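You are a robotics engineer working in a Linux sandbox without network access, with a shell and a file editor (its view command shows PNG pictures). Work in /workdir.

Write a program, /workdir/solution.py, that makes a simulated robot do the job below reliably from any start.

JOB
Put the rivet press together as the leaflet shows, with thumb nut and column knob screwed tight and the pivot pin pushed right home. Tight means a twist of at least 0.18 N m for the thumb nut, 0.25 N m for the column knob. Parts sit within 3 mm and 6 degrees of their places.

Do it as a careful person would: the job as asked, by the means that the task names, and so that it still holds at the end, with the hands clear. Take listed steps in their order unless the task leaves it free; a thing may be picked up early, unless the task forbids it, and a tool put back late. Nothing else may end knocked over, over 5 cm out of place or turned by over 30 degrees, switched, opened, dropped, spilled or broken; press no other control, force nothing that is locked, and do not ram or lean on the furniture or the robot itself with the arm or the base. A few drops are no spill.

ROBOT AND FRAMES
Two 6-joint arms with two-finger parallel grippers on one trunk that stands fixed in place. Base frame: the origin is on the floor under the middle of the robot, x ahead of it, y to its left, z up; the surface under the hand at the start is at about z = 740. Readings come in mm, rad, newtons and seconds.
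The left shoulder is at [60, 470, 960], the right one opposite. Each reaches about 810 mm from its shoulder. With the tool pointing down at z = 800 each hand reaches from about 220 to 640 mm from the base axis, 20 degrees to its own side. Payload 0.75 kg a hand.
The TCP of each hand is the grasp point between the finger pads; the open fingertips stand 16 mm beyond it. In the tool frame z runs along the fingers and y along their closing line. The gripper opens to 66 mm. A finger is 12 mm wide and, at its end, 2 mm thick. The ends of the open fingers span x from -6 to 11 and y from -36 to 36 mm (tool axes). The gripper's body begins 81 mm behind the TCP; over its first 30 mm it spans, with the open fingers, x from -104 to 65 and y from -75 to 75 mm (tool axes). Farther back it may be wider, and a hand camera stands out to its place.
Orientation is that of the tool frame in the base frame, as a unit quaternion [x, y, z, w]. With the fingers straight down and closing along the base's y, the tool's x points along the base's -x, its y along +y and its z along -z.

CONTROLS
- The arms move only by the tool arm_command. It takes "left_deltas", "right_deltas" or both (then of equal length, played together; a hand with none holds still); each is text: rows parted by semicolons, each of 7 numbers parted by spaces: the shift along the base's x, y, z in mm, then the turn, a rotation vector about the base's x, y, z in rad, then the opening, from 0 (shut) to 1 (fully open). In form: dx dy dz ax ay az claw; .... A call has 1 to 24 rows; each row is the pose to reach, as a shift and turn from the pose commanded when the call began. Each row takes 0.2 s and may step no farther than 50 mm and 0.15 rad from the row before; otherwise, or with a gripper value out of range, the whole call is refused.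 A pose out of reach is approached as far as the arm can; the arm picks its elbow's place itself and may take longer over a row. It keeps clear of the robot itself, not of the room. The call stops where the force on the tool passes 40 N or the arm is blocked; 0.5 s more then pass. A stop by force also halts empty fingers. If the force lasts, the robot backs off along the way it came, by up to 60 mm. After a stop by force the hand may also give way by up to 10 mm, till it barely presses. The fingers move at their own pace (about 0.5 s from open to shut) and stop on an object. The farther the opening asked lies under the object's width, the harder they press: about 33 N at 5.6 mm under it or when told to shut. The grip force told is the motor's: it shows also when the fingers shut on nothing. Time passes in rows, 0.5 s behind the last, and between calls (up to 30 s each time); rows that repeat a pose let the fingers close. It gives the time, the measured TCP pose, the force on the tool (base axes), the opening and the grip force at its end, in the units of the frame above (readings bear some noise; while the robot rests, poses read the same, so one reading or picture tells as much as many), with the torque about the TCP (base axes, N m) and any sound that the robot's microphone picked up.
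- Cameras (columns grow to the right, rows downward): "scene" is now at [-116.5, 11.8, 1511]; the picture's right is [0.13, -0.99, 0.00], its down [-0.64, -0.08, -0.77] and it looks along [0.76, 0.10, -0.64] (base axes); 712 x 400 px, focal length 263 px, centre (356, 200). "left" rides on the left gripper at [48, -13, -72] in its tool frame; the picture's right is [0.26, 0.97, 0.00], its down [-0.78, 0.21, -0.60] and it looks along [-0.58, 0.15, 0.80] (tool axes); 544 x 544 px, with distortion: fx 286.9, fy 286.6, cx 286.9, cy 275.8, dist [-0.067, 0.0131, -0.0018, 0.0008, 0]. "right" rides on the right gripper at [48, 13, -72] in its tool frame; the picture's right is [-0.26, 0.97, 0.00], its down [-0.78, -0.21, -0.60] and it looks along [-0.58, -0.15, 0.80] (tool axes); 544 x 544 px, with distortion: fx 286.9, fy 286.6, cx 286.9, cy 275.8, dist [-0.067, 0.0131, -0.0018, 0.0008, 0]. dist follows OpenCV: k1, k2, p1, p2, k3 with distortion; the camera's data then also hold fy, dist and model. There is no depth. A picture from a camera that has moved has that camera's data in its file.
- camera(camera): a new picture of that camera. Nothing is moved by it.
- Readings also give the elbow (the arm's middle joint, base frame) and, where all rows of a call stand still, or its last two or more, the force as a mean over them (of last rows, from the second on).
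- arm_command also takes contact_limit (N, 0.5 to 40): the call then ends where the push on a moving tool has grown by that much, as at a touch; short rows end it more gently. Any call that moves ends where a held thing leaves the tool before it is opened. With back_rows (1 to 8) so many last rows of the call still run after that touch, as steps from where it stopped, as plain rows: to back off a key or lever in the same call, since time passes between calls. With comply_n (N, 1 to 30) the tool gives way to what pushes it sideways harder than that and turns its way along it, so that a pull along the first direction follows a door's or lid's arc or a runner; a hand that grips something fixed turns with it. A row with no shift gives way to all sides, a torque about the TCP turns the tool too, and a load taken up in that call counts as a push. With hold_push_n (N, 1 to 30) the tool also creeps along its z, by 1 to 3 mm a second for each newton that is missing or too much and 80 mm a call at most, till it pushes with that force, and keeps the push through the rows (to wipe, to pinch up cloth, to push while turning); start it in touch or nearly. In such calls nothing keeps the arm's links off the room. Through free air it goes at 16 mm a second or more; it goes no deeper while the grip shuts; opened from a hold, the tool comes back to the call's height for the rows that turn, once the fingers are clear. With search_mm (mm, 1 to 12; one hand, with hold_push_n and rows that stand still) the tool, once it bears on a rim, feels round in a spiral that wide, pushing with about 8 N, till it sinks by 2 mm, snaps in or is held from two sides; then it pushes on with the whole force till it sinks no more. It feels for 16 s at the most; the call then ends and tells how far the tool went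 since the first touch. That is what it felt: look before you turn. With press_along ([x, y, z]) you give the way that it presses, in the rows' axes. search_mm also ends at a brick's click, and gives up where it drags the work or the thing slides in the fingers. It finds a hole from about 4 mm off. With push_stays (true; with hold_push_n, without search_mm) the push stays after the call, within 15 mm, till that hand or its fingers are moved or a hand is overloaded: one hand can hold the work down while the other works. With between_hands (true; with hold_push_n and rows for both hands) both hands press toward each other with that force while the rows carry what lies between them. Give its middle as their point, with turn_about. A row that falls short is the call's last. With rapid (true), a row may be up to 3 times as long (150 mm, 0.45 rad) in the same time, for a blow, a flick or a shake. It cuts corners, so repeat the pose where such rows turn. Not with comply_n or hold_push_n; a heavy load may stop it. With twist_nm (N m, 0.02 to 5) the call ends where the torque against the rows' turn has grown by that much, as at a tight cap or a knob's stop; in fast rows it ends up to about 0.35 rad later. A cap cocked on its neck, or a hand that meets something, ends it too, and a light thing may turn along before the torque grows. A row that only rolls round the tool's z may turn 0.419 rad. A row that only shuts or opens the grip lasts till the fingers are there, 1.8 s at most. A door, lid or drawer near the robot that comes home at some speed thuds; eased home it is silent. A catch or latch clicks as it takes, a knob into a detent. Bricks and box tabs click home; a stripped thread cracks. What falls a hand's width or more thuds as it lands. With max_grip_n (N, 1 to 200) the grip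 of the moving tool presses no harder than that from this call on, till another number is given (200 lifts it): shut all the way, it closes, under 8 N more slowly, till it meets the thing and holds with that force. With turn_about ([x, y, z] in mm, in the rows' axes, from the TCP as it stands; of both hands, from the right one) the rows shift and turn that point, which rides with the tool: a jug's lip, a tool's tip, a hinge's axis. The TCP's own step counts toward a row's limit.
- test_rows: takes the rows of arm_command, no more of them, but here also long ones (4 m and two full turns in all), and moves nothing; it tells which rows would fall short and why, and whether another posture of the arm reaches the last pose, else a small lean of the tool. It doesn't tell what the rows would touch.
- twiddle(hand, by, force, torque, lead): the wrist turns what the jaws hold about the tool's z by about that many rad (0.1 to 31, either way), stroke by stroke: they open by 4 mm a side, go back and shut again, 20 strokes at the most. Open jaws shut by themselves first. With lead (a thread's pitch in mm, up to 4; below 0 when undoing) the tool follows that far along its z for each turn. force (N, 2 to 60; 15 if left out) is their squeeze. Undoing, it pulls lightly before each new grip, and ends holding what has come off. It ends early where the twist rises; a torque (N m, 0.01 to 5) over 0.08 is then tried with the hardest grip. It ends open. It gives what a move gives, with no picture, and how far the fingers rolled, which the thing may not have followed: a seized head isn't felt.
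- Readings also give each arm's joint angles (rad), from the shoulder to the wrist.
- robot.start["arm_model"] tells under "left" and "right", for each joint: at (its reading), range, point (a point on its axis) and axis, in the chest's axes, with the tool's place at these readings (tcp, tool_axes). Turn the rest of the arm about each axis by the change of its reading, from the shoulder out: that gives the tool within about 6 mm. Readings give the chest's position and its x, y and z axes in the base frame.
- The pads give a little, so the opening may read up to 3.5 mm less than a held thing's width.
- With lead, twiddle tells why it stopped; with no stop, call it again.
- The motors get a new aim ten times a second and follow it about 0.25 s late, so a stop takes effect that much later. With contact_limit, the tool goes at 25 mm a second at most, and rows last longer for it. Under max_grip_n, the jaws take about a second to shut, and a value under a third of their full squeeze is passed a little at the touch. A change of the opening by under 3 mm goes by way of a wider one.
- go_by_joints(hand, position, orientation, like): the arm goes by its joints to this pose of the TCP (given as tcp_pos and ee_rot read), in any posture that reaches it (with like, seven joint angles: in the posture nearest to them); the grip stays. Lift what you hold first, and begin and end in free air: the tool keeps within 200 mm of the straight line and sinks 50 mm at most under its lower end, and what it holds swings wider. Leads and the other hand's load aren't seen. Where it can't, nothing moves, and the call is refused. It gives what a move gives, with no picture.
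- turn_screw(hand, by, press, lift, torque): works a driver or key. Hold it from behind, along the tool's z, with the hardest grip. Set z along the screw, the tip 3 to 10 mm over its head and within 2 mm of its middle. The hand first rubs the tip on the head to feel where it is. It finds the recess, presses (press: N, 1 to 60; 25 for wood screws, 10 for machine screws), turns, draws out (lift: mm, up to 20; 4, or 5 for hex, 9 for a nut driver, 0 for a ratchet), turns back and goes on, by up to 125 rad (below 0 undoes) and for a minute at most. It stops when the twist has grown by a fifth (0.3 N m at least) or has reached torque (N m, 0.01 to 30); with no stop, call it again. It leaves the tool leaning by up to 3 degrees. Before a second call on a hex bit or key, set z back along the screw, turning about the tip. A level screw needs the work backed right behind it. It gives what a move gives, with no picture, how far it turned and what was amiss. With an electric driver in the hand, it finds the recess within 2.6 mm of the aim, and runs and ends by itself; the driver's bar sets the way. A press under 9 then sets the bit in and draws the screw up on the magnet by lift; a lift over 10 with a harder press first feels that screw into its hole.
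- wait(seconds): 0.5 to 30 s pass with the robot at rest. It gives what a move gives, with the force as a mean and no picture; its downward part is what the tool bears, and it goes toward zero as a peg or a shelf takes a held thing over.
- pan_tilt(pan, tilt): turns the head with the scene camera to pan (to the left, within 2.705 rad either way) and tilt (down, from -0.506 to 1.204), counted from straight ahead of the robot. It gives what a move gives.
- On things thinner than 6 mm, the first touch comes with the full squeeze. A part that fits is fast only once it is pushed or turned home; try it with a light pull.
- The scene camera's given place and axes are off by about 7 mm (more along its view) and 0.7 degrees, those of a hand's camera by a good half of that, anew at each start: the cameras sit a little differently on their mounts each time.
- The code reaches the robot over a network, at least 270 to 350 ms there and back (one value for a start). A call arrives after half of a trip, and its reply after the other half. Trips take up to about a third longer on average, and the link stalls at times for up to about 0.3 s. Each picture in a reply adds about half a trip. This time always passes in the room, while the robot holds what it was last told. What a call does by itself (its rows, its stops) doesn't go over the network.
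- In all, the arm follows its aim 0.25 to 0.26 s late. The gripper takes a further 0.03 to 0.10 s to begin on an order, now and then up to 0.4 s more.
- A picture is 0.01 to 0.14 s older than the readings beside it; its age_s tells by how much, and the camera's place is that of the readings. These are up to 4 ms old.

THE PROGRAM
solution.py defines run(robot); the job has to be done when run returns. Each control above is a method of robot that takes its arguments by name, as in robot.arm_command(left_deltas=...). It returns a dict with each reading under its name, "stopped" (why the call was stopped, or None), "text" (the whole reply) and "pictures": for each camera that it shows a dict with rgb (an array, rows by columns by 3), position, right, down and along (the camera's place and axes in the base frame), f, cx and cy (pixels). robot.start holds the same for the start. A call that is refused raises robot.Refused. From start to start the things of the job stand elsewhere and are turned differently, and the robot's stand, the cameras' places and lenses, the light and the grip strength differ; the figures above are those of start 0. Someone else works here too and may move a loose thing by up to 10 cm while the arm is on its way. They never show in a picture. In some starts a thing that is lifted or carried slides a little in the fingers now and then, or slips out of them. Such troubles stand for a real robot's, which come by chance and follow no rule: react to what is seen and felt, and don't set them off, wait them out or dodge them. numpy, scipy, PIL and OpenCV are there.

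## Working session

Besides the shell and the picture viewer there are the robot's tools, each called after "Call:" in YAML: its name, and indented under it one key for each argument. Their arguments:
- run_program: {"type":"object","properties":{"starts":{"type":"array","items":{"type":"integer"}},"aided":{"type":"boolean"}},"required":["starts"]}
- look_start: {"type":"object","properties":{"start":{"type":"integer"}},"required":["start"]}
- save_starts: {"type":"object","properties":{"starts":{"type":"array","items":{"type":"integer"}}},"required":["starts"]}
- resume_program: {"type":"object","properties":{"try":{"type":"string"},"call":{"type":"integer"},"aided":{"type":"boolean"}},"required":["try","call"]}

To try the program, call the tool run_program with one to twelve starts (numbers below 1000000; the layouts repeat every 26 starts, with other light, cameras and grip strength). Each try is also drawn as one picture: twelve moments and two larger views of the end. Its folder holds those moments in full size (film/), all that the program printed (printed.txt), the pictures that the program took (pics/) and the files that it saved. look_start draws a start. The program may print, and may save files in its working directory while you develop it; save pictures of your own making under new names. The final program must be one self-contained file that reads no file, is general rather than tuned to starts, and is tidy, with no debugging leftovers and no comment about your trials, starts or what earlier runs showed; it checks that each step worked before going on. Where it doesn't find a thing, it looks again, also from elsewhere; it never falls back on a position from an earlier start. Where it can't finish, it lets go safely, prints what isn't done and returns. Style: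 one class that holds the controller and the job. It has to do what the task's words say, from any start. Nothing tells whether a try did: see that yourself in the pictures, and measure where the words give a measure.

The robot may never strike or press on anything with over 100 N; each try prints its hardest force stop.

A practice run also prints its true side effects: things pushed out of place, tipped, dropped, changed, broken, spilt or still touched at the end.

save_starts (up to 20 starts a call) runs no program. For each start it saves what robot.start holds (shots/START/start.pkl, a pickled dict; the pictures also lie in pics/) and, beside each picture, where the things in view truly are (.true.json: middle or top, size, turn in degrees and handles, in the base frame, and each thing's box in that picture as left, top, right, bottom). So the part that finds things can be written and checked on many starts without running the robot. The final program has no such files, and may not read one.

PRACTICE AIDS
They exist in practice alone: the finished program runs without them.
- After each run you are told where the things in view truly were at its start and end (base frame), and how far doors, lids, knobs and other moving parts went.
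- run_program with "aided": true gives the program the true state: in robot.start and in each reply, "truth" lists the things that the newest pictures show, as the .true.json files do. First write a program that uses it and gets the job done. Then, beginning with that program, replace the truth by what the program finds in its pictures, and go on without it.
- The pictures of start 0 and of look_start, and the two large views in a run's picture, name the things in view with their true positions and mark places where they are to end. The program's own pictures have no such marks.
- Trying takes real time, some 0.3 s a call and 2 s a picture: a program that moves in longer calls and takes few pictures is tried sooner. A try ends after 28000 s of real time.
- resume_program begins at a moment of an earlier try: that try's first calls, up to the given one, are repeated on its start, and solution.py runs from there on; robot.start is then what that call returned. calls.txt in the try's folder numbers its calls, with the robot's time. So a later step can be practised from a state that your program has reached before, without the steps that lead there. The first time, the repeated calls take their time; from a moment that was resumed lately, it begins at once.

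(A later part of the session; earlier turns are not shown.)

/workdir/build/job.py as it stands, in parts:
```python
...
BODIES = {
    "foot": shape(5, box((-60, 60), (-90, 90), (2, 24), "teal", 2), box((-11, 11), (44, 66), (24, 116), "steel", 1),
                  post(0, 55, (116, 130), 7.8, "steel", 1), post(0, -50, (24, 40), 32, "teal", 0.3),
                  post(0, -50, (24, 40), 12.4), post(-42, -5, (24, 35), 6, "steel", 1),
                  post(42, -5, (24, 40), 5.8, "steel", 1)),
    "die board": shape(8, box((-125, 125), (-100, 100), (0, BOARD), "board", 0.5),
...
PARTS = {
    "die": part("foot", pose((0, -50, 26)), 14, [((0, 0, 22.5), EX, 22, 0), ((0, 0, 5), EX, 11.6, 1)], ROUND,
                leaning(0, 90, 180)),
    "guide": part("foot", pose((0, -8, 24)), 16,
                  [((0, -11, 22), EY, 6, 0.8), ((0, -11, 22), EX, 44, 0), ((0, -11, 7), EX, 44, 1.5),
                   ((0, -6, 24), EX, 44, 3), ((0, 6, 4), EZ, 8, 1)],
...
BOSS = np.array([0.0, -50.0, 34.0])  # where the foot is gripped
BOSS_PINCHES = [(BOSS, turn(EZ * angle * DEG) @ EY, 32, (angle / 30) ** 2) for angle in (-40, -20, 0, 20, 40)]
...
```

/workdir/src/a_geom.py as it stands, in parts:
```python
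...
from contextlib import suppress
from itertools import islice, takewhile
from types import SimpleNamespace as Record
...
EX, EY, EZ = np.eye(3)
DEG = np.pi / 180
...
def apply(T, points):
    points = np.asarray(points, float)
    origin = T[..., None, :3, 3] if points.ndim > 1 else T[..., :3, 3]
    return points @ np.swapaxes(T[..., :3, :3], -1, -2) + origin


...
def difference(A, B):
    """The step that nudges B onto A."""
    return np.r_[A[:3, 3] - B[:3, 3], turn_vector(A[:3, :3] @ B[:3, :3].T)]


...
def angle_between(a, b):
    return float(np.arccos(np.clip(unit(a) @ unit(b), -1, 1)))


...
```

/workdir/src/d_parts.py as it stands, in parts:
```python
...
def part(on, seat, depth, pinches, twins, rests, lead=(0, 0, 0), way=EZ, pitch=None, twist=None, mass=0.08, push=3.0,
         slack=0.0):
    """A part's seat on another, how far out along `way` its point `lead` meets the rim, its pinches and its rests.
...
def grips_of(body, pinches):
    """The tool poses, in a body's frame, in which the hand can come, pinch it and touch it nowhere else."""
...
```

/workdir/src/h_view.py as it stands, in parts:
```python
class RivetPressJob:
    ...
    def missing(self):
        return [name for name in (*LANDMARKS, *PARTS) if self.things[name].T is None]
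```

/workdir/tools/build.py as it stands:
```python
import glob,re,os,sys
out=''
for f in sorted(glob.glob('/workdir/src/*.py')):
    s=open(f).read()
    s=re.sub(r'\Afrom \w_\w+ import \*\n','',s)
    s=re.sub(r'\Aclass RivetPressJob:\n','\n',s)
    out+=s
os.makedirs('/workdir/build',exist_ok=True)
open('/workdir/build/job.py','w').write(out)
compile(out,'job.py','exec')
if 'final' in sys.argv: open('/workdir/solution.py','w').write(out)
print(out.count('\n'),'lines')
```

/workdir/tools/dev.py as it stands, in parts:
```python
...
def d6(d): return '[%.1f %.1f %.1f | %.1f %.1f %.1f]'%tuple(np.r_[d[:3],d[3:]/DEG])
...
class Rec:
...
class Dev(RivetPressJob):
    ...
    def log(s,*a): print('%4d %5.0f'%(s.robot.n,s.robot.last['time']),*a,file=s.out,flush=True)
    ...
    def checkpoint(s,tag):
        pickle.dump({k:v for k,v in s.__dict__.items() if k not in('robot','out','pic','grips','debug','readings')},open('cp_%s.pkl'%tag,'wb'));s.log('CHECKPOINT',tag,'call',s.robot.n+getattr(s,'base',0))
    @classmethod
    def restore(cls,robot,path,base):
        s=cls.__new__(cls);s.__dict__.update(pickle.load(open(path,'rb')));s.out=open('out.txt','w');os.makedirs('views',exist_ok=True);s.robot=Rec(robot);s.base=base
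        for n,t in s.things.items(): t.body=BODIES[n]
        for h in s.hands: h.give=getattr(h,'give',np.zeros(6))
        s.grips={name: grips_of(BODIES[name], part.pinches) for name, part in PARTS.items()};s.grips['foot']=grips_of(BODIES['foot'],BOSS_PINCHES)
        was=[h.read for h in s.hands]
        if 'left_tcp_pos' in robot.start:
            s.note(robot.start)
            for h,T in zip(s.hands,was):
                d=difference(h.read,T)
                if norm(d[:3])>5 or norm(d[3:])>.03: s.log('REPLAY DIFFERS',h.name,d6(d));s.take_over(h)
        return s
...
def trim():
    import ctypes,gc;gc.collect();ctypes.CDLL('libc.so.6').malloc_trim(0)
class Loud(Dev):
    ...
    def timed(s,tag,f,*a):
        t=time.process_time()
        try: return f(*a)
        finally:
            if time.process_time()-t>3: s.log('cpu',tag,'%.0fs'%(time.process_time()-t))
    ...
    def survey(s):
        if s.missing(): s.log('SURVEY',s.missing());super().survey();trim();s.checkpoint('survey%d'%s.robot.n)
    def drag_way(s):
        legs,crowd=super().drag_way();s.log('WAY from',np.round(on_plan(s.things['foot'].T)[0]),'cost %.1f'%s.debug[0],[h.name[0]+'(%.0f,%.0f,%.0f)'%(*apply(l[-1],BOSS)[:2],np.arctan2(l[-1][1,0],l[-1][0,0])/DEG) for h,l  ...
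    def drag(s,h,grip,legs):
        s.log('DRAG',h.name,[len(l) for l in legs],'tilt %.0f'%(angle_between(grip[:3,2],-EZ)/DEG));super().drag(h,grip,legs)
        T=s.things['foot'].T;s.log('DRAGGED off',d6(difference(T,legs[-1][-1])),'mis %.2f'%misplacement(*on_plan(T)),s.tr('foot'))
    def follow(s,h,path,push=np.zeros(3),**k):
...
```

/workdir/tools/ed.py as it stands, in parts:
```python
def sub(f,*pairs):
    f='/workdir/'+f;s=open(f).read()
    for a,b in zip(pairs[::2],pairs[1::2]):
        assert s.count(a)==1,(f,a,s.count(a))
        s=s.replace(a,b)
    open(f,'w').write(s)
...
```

```bash
cd /workdir && cat src/k_mount.py src/l_drag.py src/m_job.py
```

```text
class RivetPressJob:
    # ------------------------------------------------------------ mounting

    def station(self, hand, leg, height):
        """The tool pose that holds the part at a height over its seat."""
        thing = hand.load
        return self.carrying(hand, shifted(self.seat(thing) @ leg.turn, height * self.way_out(thing)))

    def misfit(self, thing, leg):
        """Height of a part's leading end over its seat, its sideways miss there and its turn from it."""
        seat, T, way = self.seat(thing) @ leg.turn, self.place(thing), self.way_out(thing)
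        lead = apply(inverse(leg.turn), PARTS[thing.name].lead)
        off = apply(T, lead) - apply(seat, lead)
        return float(off @ way), off - (off @ way) * way, difference(T, seat)[3:]

    def watch(self, hand, points, poses):
        """Brings the other camera to where it sees the points from the side and leaves this hand its poses."""
        mate, sight = self.other(hand), unit(points.mean(0) - self.camera(hand)[:3, 3])

        def cost(heading, dip, distance):
            ray = np.stack([np.cos(heading) * np.cos(dip), np.sin(heading) * np.cos(dip), -np.sin(dip)], -1)
            return 1.5 * (ray @ sight) ** 2 + 1.5 * (dip - 0.3) ** 2 + distance / 120

        obstacles = self.obstacles(mate)
        obstacles.arms += [self.arm_shape(hand, self.posture(hand, T), hand.gap + SPARE) for T in poses]
        self.go_to_first(mate, self.viewpoints(mate, points, cost, obstacles, self.standing(),
                                               hand_solids(self.tool(hand), hand.gap)))

    def hover(self, hand, leg):
        """Holds the part a little over where it goes in, with the other camera on it."""
        thing, part = hand.load, PARTS[hand.load.name]
        if part.twist:
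            rolls = self.posture(hand, self.carrying(hand, self.seat(thing) @ part.twins))[:, 5]
            leg.turn = part.twins[np.abs(rolls + STROKE - 0.1).argmin()]
        self.travel(hand, self.station(hand, leg, part.depth + 25))
        self.slide(hand, self.station(hand, leg, part.depth + 11), 4)
        seated = self.station(hand, leg, 0)
        poses = [seated, seated @ pose(-RUN_UP * EZ)] + list(seated @ ROUND[::3] if part.twist else ())
        near = thing.body.point[cdist(thing.body.point, [apply(inverse(leg.turn), part.lead)])[:, 0] < 32]
        self.watch(hand, apply(self.place(thing), near[::len(near) // 40 + 1]), poses)

    def unsettle_press(self, times):
        for name in ["foot"] + self.mounted:
            self.unsettle(self.things[name], times)

    def review(self, hand, leg, doubt=0.7):
        """Looks at the held part with both cameras; returns its height over its seat."""
        self.unsettle_press(0.25 * doubt)
        seen = self.check_load(hand, doubt).seen | self.look(self.other(hand)).seen
        if not seen & {"foot", *self.mounted}:
            self.sighted(self.other(hand), self.things["foot"])
        return self.misfit(hand.load, leg)[0]

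    def centred(self, hand, leg, height):
        """A posture close by that has the held part's leading end on its line, at a height over its seat."""
        thing = hand.load
        now, miss, _ = self.misfit(thing, leg)
        lead = apply(self.place(thing) @ inverse(leg.turn), PARTS[thing.name].lead)
        return self.inching(hand, lead, (height - now) * self.way_out(thing) - miss)

    def line_up(self, hand, leg):
        """Brings the held part from where it hovers to just over its rim."""
        rim = PARTS[hand.load.name].depth
        self.review(hand, leg, 0.3)
        _, miss, askew = self.misfit(hand.load, leg)
        if norm(miss) > 2 or norm(askew) > 1.2 * DEG:
            self.slide(hand, self.station(hand, leg, rim + 11), 4)
        for above in (6.5, 3):
            self.expect_free(self.follow(hand, np.linspace(hand.q, self.centred(hand, leg, rim + above), 4)[1:]))
        self.review(hand, leg, 0.2)

    def push(self, thing):
        return -PARTS[thing.name].push * self.way_out(thing)

    def rub(self, hand, leg, reach):
        """Presses the held part on and circles it inward, with the wrist alone."""
        q = self.centred(hand, leg, self.misfit(hand.load, leg)[0] - 1)
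        radius = reach / TOOL_LENGTH * np.interp(SCAN, (0, 0.7, 2, 2 * np.pi), (0, 1, 1, 0))
        path = np.tile(q, (len(SCAN), 1))
        path[:, 3] += radius * np.cos(3 * SCAN) / np.sin(q[4])
        path[:, 4] += radius * np.sin(3 * SCAN)
        self.follow(hand, path, self.push(hand.load), free=False)

    def swing(self, hand, leg):
        """Presses the held part on and swings it a little about its leading end."""
        thing = hand.load
        pivot = pose(apply(self.seat(thing), PARTS[thing.name].lead))
        poses = (pivot @ spun(self.way_out(thing), 2.5 * DEG * np.sin(SCAN)) @ inverse(pivot)
                 @ self.station(hand, leg, self.misfit(thing, leg)[0] - 1))
        self.follow(hand, self.posture(hand, poses), self.push(thing), free=False)

    def enter(self, hand, leg):
        """Works the held part's leading end past its rim; tells whether it went."""
        thing, part = hand.load, PARTS[hand.load.name]
        now, under = self.misfit(thing, leg)[0], part.depth - (1.0 if part.twist else 1.5)
        first, last = (self.centred(hand, leg, height) for height in (now - 0.5, min(now, part.depth) - 1))
        self.follow(hand, [first, *np.linspace(first, last, 4)], self.push(thing) / 2, free=False)
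        for reach in (1.3, 2.2):
            if self.misfit(thing, leg)[0] > under:
                self.rub(hand, leg, reach)
            if self.review(hand, leg) < under and norm(self.misfit(thing, leg)[1]) < 4:
                return True
        return False

    def feed(self, hand, leg):
        """Moves the entered part on in short steps and works it past snags; tells whether it reached its seat."""
        thing, snags = hand.load, 0
        while snags < 4:
            goal = max(self.misfit(thing, leg)[0] - 7, 0)
            self.bear(hand, self.station(hand, leg, goal), self.push(thing) * (goal == 0), step=3)
            if self.misfit(thing, leg)[0] < goal + 4 and goal:
                continue
            if self.review(hand, leg) < 1.6:
                return True
            snags += 1
            if thing.name == "guide":
                self.swing(hand, leg)
            else:
                self.rub(hand, leg, 1.8)
        return False

    def back_out(self, hand):
        """Draws the held part off its rim, if it is on or in it."""
        thing, part = hand.load, PARTS[hand.load.name]
        way = self.way_out(thing)
        off = apply(self.place(thing), thing.body.middle) - apply(self.seat(thing), thing.body.middle)
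        if off @ way < part.depth + 9 and norm(cross(off, way)) < 20:
            self.bear(hand, shifted(self.tool(hand), (part.depth + 11 - off @ way) * way), step=4)

    def insert(self, hand, leg):
        """Works the held part onto its seat or its thread, backing off and lining up anew where it does not go."""
        part = PARTS[hand.load.name]
        for _ in range(7):
            self.line_up(hand, leg)
            if self.enter(hand, leg) and (self.catch_thread if part.twist else self.feed)(hand, leg):
                return
            self.back_out(hand)
            if part.twist:
                self.roll(hand, 0.1 - STROKE)
        raise Setback("it does not go in")

    def mount(self, hand, leg):
        """Sets the held part on its seat, screws it down if it has a thread, and takes the hand away."""
        thing = hand.load
        self.hover(hand, leg)
        self.insert(hand, leg)
        if PARTS[thing.name].twist:
            self.let_go(hand, shifted(self.seat(thing), self.misfit(thing, leg)[0] * EZ), 10)
            self.screw_down(hand, thing)
        else:
            self.let_go(hand, self.seat(thing) @ leg.turn)
        self.draw_back(hand)

    # ------------------------------------------------------------ screwing

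    def centre_on(self, hand, thing):
        """Sets the open hand's roll axis on that of a round part, with the pads at its pinch."""
        axis, grip = -thing.T[:3, 2], np.r_[-hand.error[6:8], PAD[2]]
        pinch = apply(thing.T, PARTS[thing.name].pinches[0][0])
        for _ in range(3):
            tool = self.tool(hand)
            off = pinch - apply(tool, grip)
            if norm(off[:2]) < 1.3 and abs(off[2]) < 2.2:
                return
            T = pose(pinch, aligning(tool[:3, 2], axis) @ tool[:3, :3]) @ pose(-grip)
            if norm(off) > 8:
                for place in (tool, T):
                    self.slide(hand, shifted(place, -25 * axis), 6)
            if norm(off) > 8 or angle_between(tool[:3, 2], axis) > 3 * DEG:
                self.slide(hand, T, 3)
            else:
                self.follow(hand, [self.inching(hand, pinch, off * (1, 1, abs(off[2]) > 1.5))] * 2)
            self.relax(hand)

    def catch_thread(self, hand, leg):
        """Gives the held part its first turn; tells whether it then holds against a light pull."""
        thing, way = hand.load, self.way_out(hand.load)
        before = self.misfit(thing, leg)[0]
        self.relax(hand)
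        self.roll(hand, STROKE)
        self.bear(hand, shifted(self.tool(hand), 2 * way), 4 * way)
        return self.review(hand, leg) < before + 1

    def stroke(self, hand, thing, start, end, step, twist):
        """Grips a part on its thread, rolls the wrist and lets go; tells whether the twist grew by that much."""
        width = PARTS[thing.name].pinches[0][2]
        self.expect_free(self.roll(hand, start))
        self.centre_on(hand, thing)
        self.set_gap(hand, 0)
        stopped = self.roll(hand, end, step, twist_nm=twist) if abs(hand.gap - width) < 3.5 else None
        held = abs(hand.gap - width) < 3.5
        self.set_gap(hand, width + 10)
        if held:
            thing.T = shifted(thing.T, -EZ * (hand.q[5] - start) / (2 * np.pi) * PARTS[thing.name].pitch)
        else:
            self.look(hand)
        return held and "torque" in (stopped or "")

    def screw_down(self, hand, thing):
        """Runs a part down its thread, stroke by stroke, and then tightens it slowly, well over what is asked."""
        for _ in range(22):
            if (self.stroke(hand, thing, -STROKE, STROKE, 0.4, 0.1) and thing.T[2, 3] < self.seat(thing)[2, 3] + 2
                    and self.stroke(hand, thing, 0, 1.4, 0.06, 1.5 * PARTS[thing.name].twist)):
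                return
        raise Setback("it does not come tight")
class RivetPressJob:
    # ------------------------------------------------------------ bringing the foot within reach

    def drag_forces(self, along):
        """The lift (N) that the grip can bear, and the pull that then moves the foot at this cosine to its axis."""
        lift = 0.36 * self.squeeze
        return lift, (FOOT_DRAG - lift) * (0.7 + 0.3 * np.abs(along))

    def drag_toil(self, bosses, aheads):
        """What each leg of each way costs either hand, for its length, the load on the waist and the reach."""
        way = bosses[:, -1:] - bosses[:, :1] + 1e-6
        along = np.cos(np.angle(aheads / way))
        toil = []
        for hand in self.hands:
            arm = bosses - complex(*hand.shoulder[:2])
            waist = self.drag_forces(along)[1] * np.abs((arm / way * np.abs(way)).imag) / 1000
            stretch = (np.abs(arm) - 580).clip(0) / 60
            rate = 1 + (waist - 8.5).clip(0) ** 2 / 2 + stretch ** 2 + stretch ** 4 + along.clip(max=0) ** 2
            toil.append((rate * np.abs(way) / 100 + np.minimum(np.abs(way) / 50, 0.3)).mean(1))
        return np.array(toil)

    def drag_way(self, hint):
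        """Legs (hand, poses) that bring the foot to the workplace, and the parts that are in their way.

        The stops of the boss are bred from straight ways and from `hint`, the legs that were planned before.
        """
        foot, random = self.things["foot"], np.random.default_rng(0)
        start, goal = on_plan(foot.T), on_plan(WORKPLACE)[0]
        corners = np.array([40 + 60j, 40 - 60j, -140 - 60j, -140 + 60j, 40 + 60j])
        rim = np.interp(np.arange(24) / 6, range(5), corners)
        plans = {t.name: floor_plan(t.body, t.T) for t in self.things.values() if t.T is not None and t is not foot}
        plans["platform"] = floor_plan(PLATFORM, pose())
        first = {name: plan(start[0] + start[1] * rim).min() for name, plan in plans.items()}
        stops = [np.linspace(start[0], goal, 5)[1:], np.full(4, goal)]
        stops = np.array(stops + [[on_plan(leg[-1])[0] for _, leg in hint]] * bool(hint)).T
        for spread in 130 * 0.68 ** np.arange(11):
            noise = random.normal(size=(4, 2500, 2)) @ (1, 1j) * np.minimum([[200], [200], [200], [20]], spread)
            stops = np.hstack([stops, stops[:, random.integers(stops.shape[1], size=2500)] + noise])
            bosses, aheads = trailing(*start, stops)
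            toil = self.drag_toil(bosses, aheads)
            cost = toil.min(0).sum(0) + 7 * misplacement(bosses[-1, -1], aheads[-1, -1]) ** 1.5
            outline = (bosses[:, 1:, :, None] + aheads[:, 1:, :, None] * rim).astype(np.complex64)
            blocked = {}
            for name in (name for name in plans if first[name] < 330):
                lack = (min(16, first[name] - 2) - plans[name](outline).min(3)).clip(0)
                if name in PARTS:
                    blocked[name] = (lack.max((0, 1)) > 4) | (first[name] < 1)
                    cost += (3 + 5 * PARTS[name].mass) * (lack.max((0, 1)) / 4).clip(max=1)
                else:
                    cost += lack.max((0, 1)) / 2 + lack.sum((0, 1)) / 10
            order = np.argsort(cost)[:int(spread) // 2 + 5]
            stops, best = stops[:, order], order[0]
        legs = [(self.hands[k], off_plan(boss, ahead))
                for k, boss, ahead in zip(toil[..., best].argmin(0), bosses[..., best], aheads[..., best])]
        self.debug = cost[best], toil[..., best].min(0)
        return legs, [self.things[name] for name in blocked if blocked[name][best]]

    def next_pull(self, legs):
        """The hand, its grip on the boss and the foot's poses for as much of the way as one grip is good for.

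        The jaws close along the pull, since the round boss would slip out of them sideways.
        """
        grips, foot = self.grips["foot"], self.things["foot"]
        boss, ahead = on_plan(foot.T)
        hand, leg = next((leg for leg in legs if abs(on_plan(leg[1][-1])[0] - boss) > 18), legs[-1])
        way = on_plan(leg[-1])[0] - boss
        way /= np.ceil(abs(way) * (1 + 0.5 * abs(np.sin(np.angle(way / ahead)))) / LONGEST_PULL)
        poses = off_plan(*(steps[0, :, 0] for steps in trailing(boss, ahead, np.array([[boss + way]]))))
        tools = poses @ grips.T[:, None]
        tools = np.concatenate([tools[:, :1] @ pose(-RUN_UP * EZ), tools], 1)
        across = np.abs(tools[:, 1:, :2, 1] @ (way.imag, -way.real)).max(1) / abs(way)
        obstacles = Record(bodies=self.standing(foot) + [(PLATFORM, pose())], arms=[])
        costs = np.array([strain(self.posture(option, tools)).max(1) + 3 * (option is not hand)
                          for option in self.hands]) + 8 * across ** 2 + tools[:, 1, 2, 2]
        for k, i in zip(*np.unravel_index(np.argsort(costs, axis=None), costs.shape)):
            if np.isfinite(costs[k, i]) and all(self.room(self.hands[k], T, 32 + SPARE, obstacles, enough=6) > 4
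                                                for T in tools[i, [0, 1, 6, -1]]):
                return self.hands[k], grips.T[i], poses
        raise Setback("the foot cannot be gripped")

    def drag(self, hand, grip, poses):
        """Takes some of the foot's weight off its front and slides it through the poses."""
        foot, way = self.things["foot"], apply(poses[-1], BOSS) - apply(poses[0], BOSS)
        self.go_home(self.other(hand))
        self.take_hold(hand, foot, grip, 32)
        poses = foot.T @ inverse(poses[0]) @ poses
        path = self.posture(hand, poses @ inverse(foot.T) @ self.tool(hand))
        lift, pull = self.drag_forces(poses[5, :3, 1] @ unit(way))
        self.follow(hand, [*path, path[-1]], lift * EZ + pull * unit(way), free=False)
        self.relax(hand)
        reached = apply(self.tool(hand), PAD) - (hand.gap < 28) * pull * unit(way)
        self.set_gap(hand, 32 + SPARE)
        self.believe(foot, poses[cdist(apply(poses, BOSS), [reached]).argmin()], np.diag(DRAGGED_DOUBT ** 2))
        self.slide(hand, shifted(self.tool(hand) @ pose(-RUN_UP * EZ), 10 * EZ), 8)
        self.sighted(hand, foot)

    def bring_foot(self):
        """Drags the foot to the workplace, after putting aside the parts that are in its way."""
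        legs = []
        for _ in range(24):
            if misplacement(*on_plan(self.things["foot"].T)) < 1:
                return
            legs, crowd = self.drag_way(legs)
            swept = [(BODIES["foot"], T) for _, leg in legs for T in leg[::2]]
            leaning_on_it = [thing for thing in crowd if not self.set_aside(thing, swept)]
            self.drag(*self.next_pull(legs))
            if leaning_on_it or misplacement(*on_plan(self.things["foot"].T)) < 1:
                self.survey()
        raise Setback("the foot does not come to the workplace")
class RivetPressJob:
    # ------------------------------------------------------------ the assembly

    def seated(self, thing):
        """Whether a part sits where it belongs, in any of its like turns."""
        places = self.seat(thing) @ PARTS[thing.name].twins
        offs = [(norm(apply(thing.T, thing.body.middle) - apply(T, thing.body.middle)),
                 norm(difference(thing.T, T)[3:]) if len(places) < 20 else angle_between(thing.T[:3, 2], T[:3, 2]))
                for T in places]
        return any(shift < 3 and tilt < 6 * DEG for shift, tilt in offs)

    def install(self, thing):
        """Brings a part to its seat, by way of the table where one grip does not do, and checks it there."""
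        for _ in range(5):
            leg = self.plan(thing)[0]
            self.pick(thing, leg)
            if leg.stop.reserved is not None:
                self.put_down(leg.hand, leg.stop.T @ leg.turn)
                continue
            self.mount(leg.hand, leg)
            self.unsettle_press(0.7)
            self.look(self.other(leg.hand))
            self.sighted(leg.hand, thing)
            if self.seated(thing):
                return self.mounted.append(thing.name)
        raise Setback("the " + thing.name + " does not come to sit right")

    def unload(self, hand):
        """Puts the held part down wherever the present grip allows."""
        thing, part = hand.load, PARTS[hand.load.name]
        if self.things[part.on].T is not None:
            self.back_out(hand)
        stages, obstacles = self.stages(thing, part.rests, count=12), self.obstacles(hand)
        places = np.array([stage.T for stage in stages])[:, None] @ part.twins
        tools = self.carrying(hand, places)
        costs = strain(self.posture(hand, np.stack([tools, shifted(tools, RUN_UP * EZ)]))).max(0)
        costs += np.array([stage.cost for stage in stages])[:, None]
        for i in zip(*np.unravel_index(np.argsort(costs, axis=None), costs.shape)):
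            if np.isfinite(costs[i]) and self.room(hand, tools[i], hand.gap + SPARE, obstacles, enough=3) > 1:
                return self.put_down(hand, places[i])
        raise Setback("there is no place to put the " + thing.name + " down")

    def clear_hands(self):
        """Frees both hands, whatever they were doing, and takes them home."""
        for hand in sorted(self.hands, key=lambda hand: hand.load is not None):
            if hand.load and hand.gap < 2:
                self.forget(hand.load)
                hand.load = None
            if hand.load:
                self.unload(hand)
            elif hand.opening == 0:
                self.set_gap(hand, hand.gap + SPARE)
            if self.room(hand, self.tool(hand), hand.gap, self.obstacles(hand)) < 12:
                with suppress(Setback):
                    self.draw_back(hand)
            self.go_home(hand)

    def persist(self, step, *things):
        """Does a step; after a setback it clears the hands, looks for what is lost and tries again."""
        for attempt in range(6):
            try:
                if attempt:
                    self.clear_hands()
                if self.missing():
                    self.survey()
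                return step(*things)
            except Setback as setback:
                self.report(setback)
        raise Setback("gave up")

    def report(self, setback):
        print("Setback:", setback)

    def assemble(self):
        for hand in self.hands:
            self.take_over(hand)
        try:
            self.persist(self.bring_foot)
            for name in PARTS:
                self.persist(self.install, self.things[name])
            print("The press is assembled.")
        except Setback:
            print("Not mounted:", ", ".join(name for name in PARTS if name not in self.mounted))
        with suppress(Setback):
            self.clear_hands()


def run(robot):
    RivetPressJob(robot).assemble()
```

```bash
cd /workdir && cat src/c_arm.py src/e_find.py
```

```text
from b_see import *


# ---------------------------------------------------------------- arms

SHOULDER = np.array([60.0, 470.0, 960.0])
UPPER_ARM, FOREARM, TOOL_LENGTH = np.array([60.0, 0.0, 300.0]), 300.0, 199.7
FLANGE = np.array([[0, 0, 1], [0, 1, 0], [-1, 0, 0.0]])
# The joints are the waist, shoulder, elbow, forearm roll, wrist pitch and wrist roll, kept off their stops.
JOINTS_LOW = np.array([-2.0, -1.2, 0.44, -2.2, 0.2, -2.9])
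JOINTS_HIGH = np.array([2.0, 1.19, 2.7, 2.2, 2.05, 2.9])
JOINT_STIFFNESS = np.array([150.0, 300.0, 300.0, 150.0, 170.0, 100.0])  # N m / rad
JOINT_FRICTION = np.array([3.0, 19.0, 9.0, 3.0, 4.5, 4.0]) / 1000  # how far a joint trails its aim
JOINT_SAG = np.array([0.0, -18.0, -6.0, 0.0, -3.0, 0.0]) / 1000  # how far its aim has to lead it against its weight
STEADY_BEND = 1.1  # an elbow that is straighter than this makes the hand unsteady
SHOULDER_TORQUE, GRAVITY = 11.7, 9.81
DOWN = np.diag([-1.0, 1.0, -1.0])


def links(shoulder, q):
    """The tool's pose at these joint angles, and a point and the direction of each joint's axis."""
    waist = turn(EZ * q[0])
    elbow = shoulder + waist @ turn(EY * q[1]) @ UPPER_ARM
    forearm = waist @ turn(EY * (q[1] + q[2] - np.pi / 2))
    wrist = elbow + FOREARM * forearm[:, 0]
    pitched = forearm @ turn(EX * q[3]) @ turn(EY * q[4])
    return Record(tool=pose(wrist + TOOL_LENGTH * pitched[:, 0], pitched @ turn(EX * q[5]) @ FLANGE),
                  points=np.array([shoulder, shoulder, elbow, wrist, wrist, wrist]),
                  axes=np.array([EZ, waist[:, 1], waist[:, 1], forearm[:, 0], pitched[:, 1], pitched[:, 0]]))


def joint_angles(shoulder, T):
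    """Joint angles for one tool pose or a stack; out of reach the elbow comes out stretched."""
    x, y, z = np.moveaxis(T[..., :3, 3] - TOOL_LENGTH * T[..., :3, 2] - shoulder, -1, 0)
    upper, crank = norm(UPPER_ARM), np.arctan2(UPPER_ARM[0], UPPER_ARM[2])
    waist = np.arctan2(y, x)
    bend = np.arccos(np.clip((x * x + y * y + z * z - upper ** 2 - FOREARM ** 2) / (2 * upper * FOREARM), -1, 1))
    lean = np.arctan2(np.hypot(x, y), z) - np.arctan2(FOREARM * np.sin(bend), upper + FOREARM * np.cos(bend))
    M = (spun(EY, np.pi / 2 - lean - bend) @ spun(EZ, -waist) @ T)[..., :3, :3] @ FLANGE.T
    return np.stack([waist, lean - crank, bend + crank, np.arctan2(M[..., 1, 0], -M[..., 2, 0]),
                     np.arccos(np.clip(M[..., 0, 0], -1, 1)), np.arctan2(M[..., 0, 1], M[..., 0, 2])], -1)


def strain(q):
    """How awkward a posture is: 0 at ease, growing toward the limits, inf beyond them."""
    margin = np.minimum(q - JOINTS_LOW, JOINTS_HIGH - q)
    cost = (np.maximum(1 - margin / 0.35, 0) ** 2).sum(-1) + 0.15 * q[..., 3] ** 2 + 0.03 * q[..., 5] ** 2
    return np.where(margin.min(-1) > 0, cost, np.inf)


def shoulder_reserve(q, mass):
    """How much more torque (N m) the shoulder has than it needs to raise the arm with a load, for a stack too."""
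    lean, slope = q[..., 1], q[..., 1] + q[..., 2] - np.pi / 2
    elbow = UPPER_ARM[2] * np.sin(lean) + UPPER_ARM[0] * np.cos(lean)
    wrist = elbow + FOREARM * np.cos(slope)
    tool = wrist + TOOL_LENGTH * (np.cos(slope) * np.cos(q[..., 4]) - np.sin(slope) * np.sin(q[..., 4]) * np.cos(q[..., 3]))
    return SHOULDER_TORQUE - (0.75 * elbow + 0.6 * wrist + (0.6 + mass) * tool) * GRAVITY / 1000


def leverage(arm, point):
    """How a point of the tool moves and turns with each joint (6 x 6)."""
    return np.c_[cross(arm.axes, point - arm.points), arm.axes].T


# ---------------------------------------------------------------- hands

FULL_GAP = 66.0
PAD = np.array([2.7, 0.0, 12.0])  # where the fingers pinch, in the tool frame
LEFT_CAMERA = pose((48.2, -12.75, -71.9), turn(turn_vector([[0.2557, -0.776, -0.5768], [0.9668, 0.2052, 0.1528],
                                                            [0, -0.5966, 0.8025]])))
RIGHT_CAMERA = np.diag([1, -1, 1, 1.0]) @ LEFT_CAMERA @ np.diag([-1, 1, 1, 1.0])
# A finger's straight edges and its solids, with the jaws shut; the other finger is its mirror image.
FINGER_LINES = np.array([[(7.5, 0.0, 16.8), (-2.1, 0.0, 16.5)], [(-2.2, 0.0, 15.8), (-26.1, 6.6, -50.6)],
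                         [(7.6, 1.8, 17.8), (17.6, 23.1, -31.8)], [(1.6, 1.9, -0.8), (-17.4, 7.0, -54.0)]])
FINGER = [solid(corners) for corners in (
    [(7.6, 0, 16.5), (-2.2, 0, 16.5), (7.6, 1.6, 16.5), (-2.2, 1.6, 16.5), (-27.5, 7, -50), (-25.5, 7, -57),
     (17.5, 6, -36), (16.5, 25, -32), (17.5, 8, -58)],
    [(17.5, 6, -36), (16.5, 25, -32), (26.5, 6, -47), (28.5, 7, -53), (24.5, 7, -59), (24.5, 28, -45),
     (26.5, 28, -52), (22.5, 28, -58)],
    [(19.5, 7, -56), (-19.5, 7, -56), (19.5, 7, -80), (-19.5, 7, -80), (19.5, 28, -56), (19.5, 28, -80)])]
# The rail, the camera, the housing on the back of the hand and the wrist.
PALM = [solid([(x, y, z) for x in xs for y in ys for z in zs]) for xs, ys, zs in (
    ((-23, 23), (-76, 76), (-100, -70)), ((23, 65), (-26, 26), (-105, -69)), ((-105, -23), (-25, 25), (-140, -84)),
    ((-40, 40), (-42, 42), (-225, -100)))]


def skin_of(solids):
    """Points on the solids of a hand, closest together toward the fingertips."""
    weights = np.array([(i, j, 32 - i - j) for i in range(33) for j in range(33 - i)]) / 32
    points = np.vstack([s.corners for s in solids] + [weights @ face for s in solids for face in s.faces])
    cell = np.select([points[:, 2] > -4, points[:, 2] > -40, points[:, 2] > -68], [3.0, 6.0, 10.0], 15.0)
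    first = np.unique(np.c_[np.floor(points / cell[:, None]), cell], axis=0, return_index=True)[1]
    return points[first]


FINGER_SKIN, PALM_SKIN = skin_of(FINGER), skin_of(PALM)


def finger_frames(gap):
    return [pose(EY * side * gap / 2, np.diag([1, side, 1])) for side in (1, -1)]


def hand_skin(gap):
    """Points on the hand (tool frame), and the extra berth that each needs for its distance from the pads."""
    points = np.vstack([apply(T, FINGER_SKIN) for T in finger_frames(gap)] + [PALM_SKIN])
    return points, 0.05 * np.maximum(PAD[2] - 10 - points[:, 2], 0)


def hand_solids(tool, gap):
    return [(s, tool @ T) for T in finger_frames(gap) for s in FINGER] + [(s, tool) for s in PALM]


def mask_fingers(view, tool, gap):
    covered = np.zeros(view.clear.shape, np.uint8)
    for part, T in hand_solids(tool, gap)[:2 * len(FINGER)]:
        pixels = np.clip(project(view, apply(T, part.corners))[0], -3000, 3000)
        cv2.fillConvexPoly(covered, cv2.convexHull(np.rint(pixels).astype(np.int32)), 1)
    view.clear = cv2.dilate(covered, np.ones((9, 9), np.uint8)) == 0


def camera_mount(view, nominal, gap):
    """Where a camera really sits on its hand, from the edges of the fingers in its picture."""
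    along = np.linspace(0.06, 0.94, 30)[:, None]
    lines = [apply(T, a + (b - a) * along[::4 if norm(b - a) < 20 else 1])
             for a, b in FINGER_LINES for T in finger_frames(gap)]
    points = np.vstack(lines)
    tangents = np.vstack([np.tile(unit(line[-1] - line[0]), (len(line), 1)) for line in lines])
    prior = np.diag([1 / 2.5 ** 2] * 3 + [1 / 0.005 ** 2] * 3)
    view.T = nominal
    for spread in np.repeat([12, 8, 5, 3, 2, 1, 1, 0.7], 2):
        pixels, depth, normal, slope = trace(view, points, tangents)
        offset, trust = edge_offsets(view, pixels, normal, spread)
        weight = 0.3 * trust * in_sight(view, pixels, depth) / spread ** 2
        J = -np.c_[slope, cross(points - view.T[:3, 3], slope)]
        view.T = nudged(view.T, np.linalg.solve(prior + J.T @ (J * weight[:, None]),
                                                prior @ difference(nominal, view.T) + J.T @ (weight * offset)))
    return view.T
from d_parts import *


# ---------------------------------------------------------------- finding things

# Each paint's lightness, redness, blueness and amount of detail, set against the table's: means and spreads.
PAINTS = {
    "table": [(0, 0, 0, 0), (0.14, 0.03, 0.04, 0.4)], "board": [(-0.06, -0.2, 0.28, 0.1), (0.14, 0.03, 0.03, 0.5)],
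    "wood": [(-0.15, 0, -0.04, 1.6), (0.37, 0.07, 0.1, 0.6)], "paper": [(0.1, -0.08, 0.12, 1.2), (0.45, 0.12, 0.05, 0.9)],
    "teal": [(-0.45, -0.6, 0.23, 0.8), (0.35, 0.16, 0.05, 0.7)], "red": [(-0.4, 0.7, 0.21, 1.2), (0.25, 0.2, 0.06, 0.6)],
    "orange": [(-0.2, 0.32, -0.33, 1.4), (0.3, 0.08, 0.18, 0.7)], "brass": [(-0.1, 0, -0.35, 1.9), (0.38, 0.09, 0.17, 0.4)],
    "black": [(-0.65, -0.18, 0.26, 1.3), (0.4, 0.06, 0.06, 0.8)], "steel": [(0, -0.12, 0.17, 1.5), (0.4, 0.08, 0.1, 0.8)]}
# The space over the table in which things are sought, as a grid of cells.
CELL, CORNER, CELLS = 4.0, np.array([190.0, -520.0, TABLE + 2]), (170, 280, 34)
PROBES = 70
# From where each hand surveys its half of the table: x, outward y, z, and yaw and pitch in degrees.
SURVEY = [(400, 400, 990, 25, -5), (400, 410, 960, -30, 15), (420, 480, 1010, -90, 0), (550, 460, 960, -90, 15),
          (450, 260, 1010, -90, 30), (400, 130, 960, -20, -20), (400, 110, 960, 0, 15), (550, 210, 1010, 90, 30)]
SWEEPS = [(0, 0, 0, 0, 0), (-25, -45, 30, -12, -8), (20, 30, 10, 12, 5)]  # each sweep shifts them in its own way
# Rounds of a search: the merit that is enough, how many places and turns are tried, and whether tipped poses are.
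ROUNDS = [(0.8, 1, 2, False), (0.73, 3, 2, False), (0.66, 2, 8, False), (0.66, 7, 1, False), (0.58, 3, 2, True)]


def paint_numbers(body):
    return np.array([list(PAINTS).index(piece.paint or "table") for piece in body.pieces])


def tints(view):
    """Lightness, redness, blueness and amount of detail of a picture at half its size, as logarithms."""
    red, green, blue = np.log(cv2.GaussianBlur(np.float32(view.rgb), (0, 0), 0.7)[::2, ::2] + 8).transpose(2, 0, 1)
    detail = cv2.GaussianBlur(np.sqrt(view.tensor[..., 0] + view.tensor[..., 2]), (0, 0), 2.0)[::2, ::2]
    return np.dstack([(red + green + blue) / 3, red - green, blue - green, np.log(detail + 2)])


def backdrop(view, standing):
    """The paint and the point that each pixel of the half-size picture would show, were nothing else there."""
    height, width = view.clear.shape
    eye, rays = view.T[:3, 3], rays_of(view, np.mgrid[:height:2, :width:2][::-1].transpose(1, 2, 0))
    depth, paint = (TABLE - eye[2]) / np.minimum(rays[..., 2], -0.01), np.zeros(rays.shape[:2], int)
    for body, T in standing:
        near = np.nonzero(np.linalg.norm(cross(unit(rays), apply(T, body.middle) - eye), axis=2) < body.radius)
        hit, owner = first_hit(body, apply(inverse(T), eye), rays[near] @ T[:3, :3])
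        front = tuple(index[hit < depth[near]] for index in near)
        paint[front], depth[front] = paint_numbers(body)[owner[hit < depth[near]]], hit[hit < depth[near]]
    return paint, eye + rays * depth[..., None]


def table_tint(views):
    """The commonest tint in the middle of the table."""
    samples = []
    for view in views:
        x, y, _ = backdrop(view, [])[1].transpose(2, 0, 1)
        samples.append(tints(view)[view.clear[::2, ::2] & (x > 220) & (x < 690) & (np.abs(y) < 450)][::7])
    samples = np.vstack(samples)
    return np.median(samples[np.abs(samples - np.median(samples, 0))[:, 1:3].max(1) < 0.08], 0)


def paint_volume(views, standing):
    """For each paint and cell, how far (-1 to 1) the pictures speak for that paint, not for the known backdrop."""
    total = np.zeros((CELLS[2], CELLS[0], CELLS[1], len(PAINTS)), np.float32)
    for view in views:
        tint = tints(view) - view.hand.table_tint.astype(np.float32)
        misfit = np.dstack([(((tint - mean) / spread) ** 2).sum(2) / 2 + np.log(spread).sum()
                            for mean, spread in np.float32(list(PAINTS.values()))]).clip(max=3)
        paint, points = backdrop(view, standing)
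        evidence = np.tanh((np.take_along_axis(misfit, paint[..., None], 2) - misfit) / 4)
        evidence[..., 0] = 1
        nearness = np.minimum(380 / np.linalg.norm(points - view.T[:3, 3], axis=2), 1) ** 3
        evidence *= (nearness * view.clear[::2, ::2])[..., None]
        K = np.array([[view.f[0], 0, view.centre[0]], [0, view.f[1], view.centre[1]], [0, 0, 2]]) @ view.T[:3, :3].T
        for level, layer in enumerate(total):
            corner = CORNER + level * CELL * EZ
            warp = K @ np.c_[CELL * EY, CELL * EX, corner - view.T[:3, 3]]
            layer += cv2.warpPerspective(evidence * (points[..., 2:] < corner[2] + 2), warp, CELLS[1::-1],
                                         flags=cv2.INTER_LINEAR | cv2.WARP_INVERSE_MAP)
    return np.ascontiguousarray((100 * total / (total[..., :1] + 0.7)).transpose(3, 0, 1, 2), np.int16)


def probes(body):
    """Points in and around a body, with the paint of the nearest piece; those inside come first."""
    around = 6 + 0.05 * body.radius
    points = body.middle + np.random.default_rng(0).uniform(-1, 1, (60000, 3)) * (body.bounds.half + 2 * around)
    distances = np.array([piece_distance(p, points) if p.paint else np.full(len(points), np.inf) for p in body.pieces])
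    inside = np.flatnonzero(distances.min(0) < 0)[:PROBES]
    outside = np.flatnonzero(np.abs(distances.min(0) - 1.5 * around) < around / 2)[:PROBES]
    chosen = np.r_[inside, outside]
    return Record(points=points[chosen], paint=paint_numbers(body)[distances.argmin(0)[chosen]])


def paint_scores(volume, probe, T, lifts):
    """How well the paints fit a body turned and raised like T, for each lift (in cells) and each column of cells."""
    sums = np.zeros((2, lifts) + CELLS[:2], np.int16)
    steps = np.rint((apply(T, probe.points) - 2 * EZ) / CELL).astype(int)
    for i, ((x, y, z), paint) in enumerate(zip(steps, probe.paint)):
        if 0 <= z <= CELLS[2] - lifts:
            source = volume[paint, z:z + lifts, max(x, 0):CELLS[0] + min(x, 0), max(y, 0):CELLS[1] + min(y, 0)]
            sums[i // PROBES, :, max(-x, 0):CELLS[0] - max(x, 0), max(-y, 0):CELLS[1] - max(y, 0)] += source
    return sums[0] - sums[1] // 2


def paint_score(volume, probe, T):
    """How well (up to about 1) the paints fit a body at T."""
    x, y, z = np.clip(np.rint((apply(T, probe.points) - CORNER) / CELL).astype(int), (0, 0, -1), np.add(CELLS, -1)).T
    return float((volume[probe.paint, z, x, y] * (z >= 0)) @ np.repeat([1, -0.5], PROBES)) / (100 * PROBES)


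def likely_poses(volume, body, probe, rests, lifts, places, count):
    """At each of the places where the paints stand out most, the best few unlike turns of each way to rest."""
    maps = [np.array([paint_scores(volume, probe, T, lifts).max(0) for T in turns]) for turns in rests]
    best = np.max([scores.max(0) for scores in maps], 0)
    reach = int((body.radius + 25) / CELL)
    best -= cv2.dilate(best, cv2.circle(np.zeros((2 * reach + 1,) * 2, np.uint8), (reach, reach), reach, 1)) // 2
    for _ in range(places):
        x, y = np.unravel_index(best.argmax(), best.shape)
        best[max(x - 9, 0):x + 10, max(y - 9, 0):y + 10] = -9999
        x, y = max(x - 3, 0), max(y - 3, 0)
        for turns, scores in zip(rests, maps):
            near = scores[:, x:x + 7, y:y + 7].copy()
            for _ in range(min(len(turns), count)):
                k, dx, dy = np.unravel_index(near.argmax(), near.shape)
                near[np.abs(turns[:, :3, :3] - turns[k, :3, :3]).max((1, 2)) < 0.6] = -9999
                yield shifted(turns[k], CORNER - 2 * EZ + CELL * np.c_[np.tile((x + dx, y + dy), (lifts, 1)), :lifts])


def air_under(body, T, others):
    """How far a body at T is from touching the table or another thing."""
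    skin = apply(T, body.skin)
    return max(min([skin[:, 2].min() - TABLE] + [body_distance(*other, skin, 30).min() for other in others]), 0)


def rests_of(name, tipped):
    """The ways in which a thing may lie on the table, each at all turns; if `tipped`, also leaning on something."""
    body, yaws = BODIES[name], np.arange(24) * 15 * DEG
    if name not in PARTS:
        return [resting(body, EZ, yaws if name != "leaflet" else np.arange(-3, 4) * 5 * DEG)]
    ups = list(PARTS[name].rests)
    if tipped:
        ups += [aligning(EZ, up) @ turn(25 * DEG * axis) @ EZ for up in ups for axis in (EX, -EX, EY, -EY)]
    return [resting(body, up, yaws[:1] if len(PARTS[name].twins) > 20 and abs(up[2]) > 0.99 else yaws) for up in ups]


def overlap(body, T, other, place):
    """The share of a body's surface that lies inside another body or right at it."""
    return (body_distance(other, place, apply(T, body.skin), 1) < -1).mean()


def telling_views(views, body, T, others, count):
    """The views that show most of a body."""
    def worth(view):
        points = apply(T, body.point[::len(body.point) // 30 + 1])
        pixels, depth = project(view, points)
        shown = in_sight(view, pixels, depth)
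        shown[shown] = in_the_open(view.T[:3, 3], points[shown], others, view.screens)
        return shown.mean() ** 2 / max(norm(points.mean(0) - view.T[:3, 3]), 250)

    return sorted(views, key=worth, reverse=True)[:count]
[ctx6] Starts of one run_program call run in parallel. Leaflet is not in truth.
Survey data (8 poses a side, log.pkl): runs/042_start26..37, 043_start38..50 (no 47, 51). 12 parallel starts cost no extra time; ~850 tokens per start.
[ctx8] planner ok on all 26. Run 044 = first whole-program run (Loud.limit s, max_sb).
```

```bash
cd /workdir && cat tools/ed.py && python3 - <<'E'
import sys;sys.path[:0]=['tools']
from ed import *
sub('src/a_geom.py','from itertools import islice, takewhile','from itertools import cycle, islice')
sub('tools/dev.py',
"if k not in('robot','out','pic','grips','debug','readings')}","if k not in('robot','out','pic','grips','debug','readings','sweeps')}",
"s.robot=Rec(robot);s.base=base","s.robot=Rec(robot);s.base=base;s.sweeps=cycle(SWEEPS);s.squeeze=getattr(s,'squeeze',25.);s.t0=time.time();s.sb=0",
"        if s.missing(): s.log('SURVEY',s.missing());super().survey();trim();s.checkpoint('survey%d'%s.robot.n)","        s.log('SURVEY',s.missing());super().survey();trim();s.checkpoint('survey%d'%s.robot.n)",
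"    def drag_way(s):\n        legs,crowd=super().drag_way();","    def drag_way(s,hint):\n        legs,crowd=s.timed('way',super().drag_way,hint);",
"""    def drag(s,h,grip,legs):
        s.log('DRAG',h.name,[len(l) for l in legs],'tilt %.0f'%(angle_between(grip[:3,2],-EZ)/DEG));super().drag(h,grip,legs)
        T=s.things['foot'].T;s.log('DRAGGED off',d6(difference(T,legs[-1][-1])),""","""    def drag(s,h,grip,poses):
        s.log('DRAG',h.name,apply(poses[0],BOSS)[:2],apply(poses[-1],BOSS)[:2],'tilt %.0f'%(angle_between(grip[:3,2],-EZ)/DEG));super().drag(h,grip,poses)
        T=s.things['foot'].T;s.log('DRAGGED off',d6(difference(T,poses[-1])),'squeeze',s.squeeze,""",
"    for n,t in s.things.items(): t.body=BODIES[n]\n    s.grips={name: grips_of(BODIES[name], part.pinches) for name, part in PARTS.items()};s.grips['foot']=grips_of(BODIES['foot'],BOSS_PINCHES)\n    return s","    for n,t in s.things.items(): t.body=BODIES[n]\n    s.grips={name: grips_of(BODIES[name], part.pinches) for name, part in PARTS.items()};s.grips['foot']=grips_of(BODIES['foot'],BOSS_PINCHES);s.sweeps=cycle(SWEEPS);s.squeeze=getattr(s,'squeeze',25.)\n    return s")
E
python3 tools/build.py; cat /tmp/d1.py; echo ------; cat /tmp/p1.py
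```

```text
def sub(f,*pairs):
    f='/workdir/'+f;s=open(f).read()
    for a,b in zip(pairs[::2],pairs[1::2]):
        assert s.count(a)==1,(f,a,s.count(a))
        s=s.replace(a,b)
    open(f,'w').write(s)
def span(f,start,end,new):
    f='/workdir/'+f;s=open(f).read();a=s.index(start);b=s.index(end,a+1) if end else len(s)
    open(f,'w').write(s[:a]+new+s[b:])
2144 lines
import sys;sys.path[:0]=['/workdir/tools','/tmp']
from dev import *
from top import draw
def detected(n):
    j=RivetPressJob(Fake(n))
    if os.path.exists('/tmp/pt%d.pkl'%n):
        for k,X in pickle.load(open('/tmp/pt%d.pkl'%n,'rb')).items():
            if X is not None: j.believe(j.things[k],X,np.eye(6)*1e-4)
    T=alltruth(n)
    for k in T:
        if j.things[k].T is None: P=truepose(k,T);j.believe(j.things[k],oddpose(k,T) if P is None else P,np.eye(6)*1e-4)
    for h in j.hands: h.read=j.home_pose(h);h.q=joint_angles(h.shoulder,h.read)
    return j
if __name__=='__main__':
  ims=[];labs=[];part=int(sys.argv[1])
  for n in range(26+13*part,39+13*part):
    j=detected(n);t0=time.time();legs,crowd=j.drag_way();t1=time.time()
    ex=[(BODIES['foot'],T,(0,0,255) if h.side>0 else (255,0,0)) for h,l in legs for T in l[5::5]]
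    ims.append(draw(j,ex));labs.append(str(n-26))
    for t in crowd: t.T=None
    try: g,L=j.drag_grip(legs);gs='tilt %.0f off %.0f n%s'%(angle_between(g[:3,2],-EZ)/DEG,np.arcsin(g[0,1])/DEG,[len(l) for l in L])
    except Setback as e: gs=str(e)
    print(n-26,'%.1f %.1fs'%(t1-t0,time.time()-t1),'cost %.1f'%j.debug[0],j.debug[1],[h.name[0]+'(%.0f,%.0f,%.0f)'%(*apply(l[-1],BOSS)[:2],np.arctan2(l[-1][1,0],l[-1][0,0])/DEG) for h,l in legs],'mis %.2f'%misplacement(*on_plan(legs[-1][1][-1])),[t.name for t in crowd],gs,flush=True)
  sheet(ims,'/workdir/v/%s.png'%'ab'[part],3,labels=labs)
------
import sys;sys.path[:0]=['/workdir/tools','/tmp']
from d1 import *
import cProfile,pstats
def sim(n):
    j=detected(n);t0=time.time()
    legs,crowd=j.drag_way();swept=[(BODIES["foot"], T) for _, leg in legs for T in leg[::2]];o=[]
    for th in crowd:
        try: l=j.plan_aside(th,swept);th.T=l.stop.T@l.turn;o.append(th.name+':'+legtext(l))
        except AttributeError as e: o.append(th.name+" STUCK")
    j.things['foot'].T=legs[-1][1][-1];print(n-26,'aside',o,'%.0fs'%(time.time()-t0));o=[]
    for k in PARTS:
        th=j.things[k];t0=time.time()
        try: L=j.plan(th);l=L[-1];T=l.stop.T@l.turn@l.grip;o.append('%s %s%.0f/%.0f%s'%(k[:4],''.join(l.hand.name[0] for l in L),L[0].cost,angle_between(T[:3,2],-l.stop.way)/DEG,'(%.0fs)'%(time.time()-t0) if time.time()-t0>3 else ''))
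        except Setback as e: o.append(k+' FAIL(%.0fs)'%(time.time()-t0))
        th.T=j.seat(th)
    print('   ',' | '.join(o),flush=True)
for n in sys.argv[1:]: sim(int(n)+26)
```

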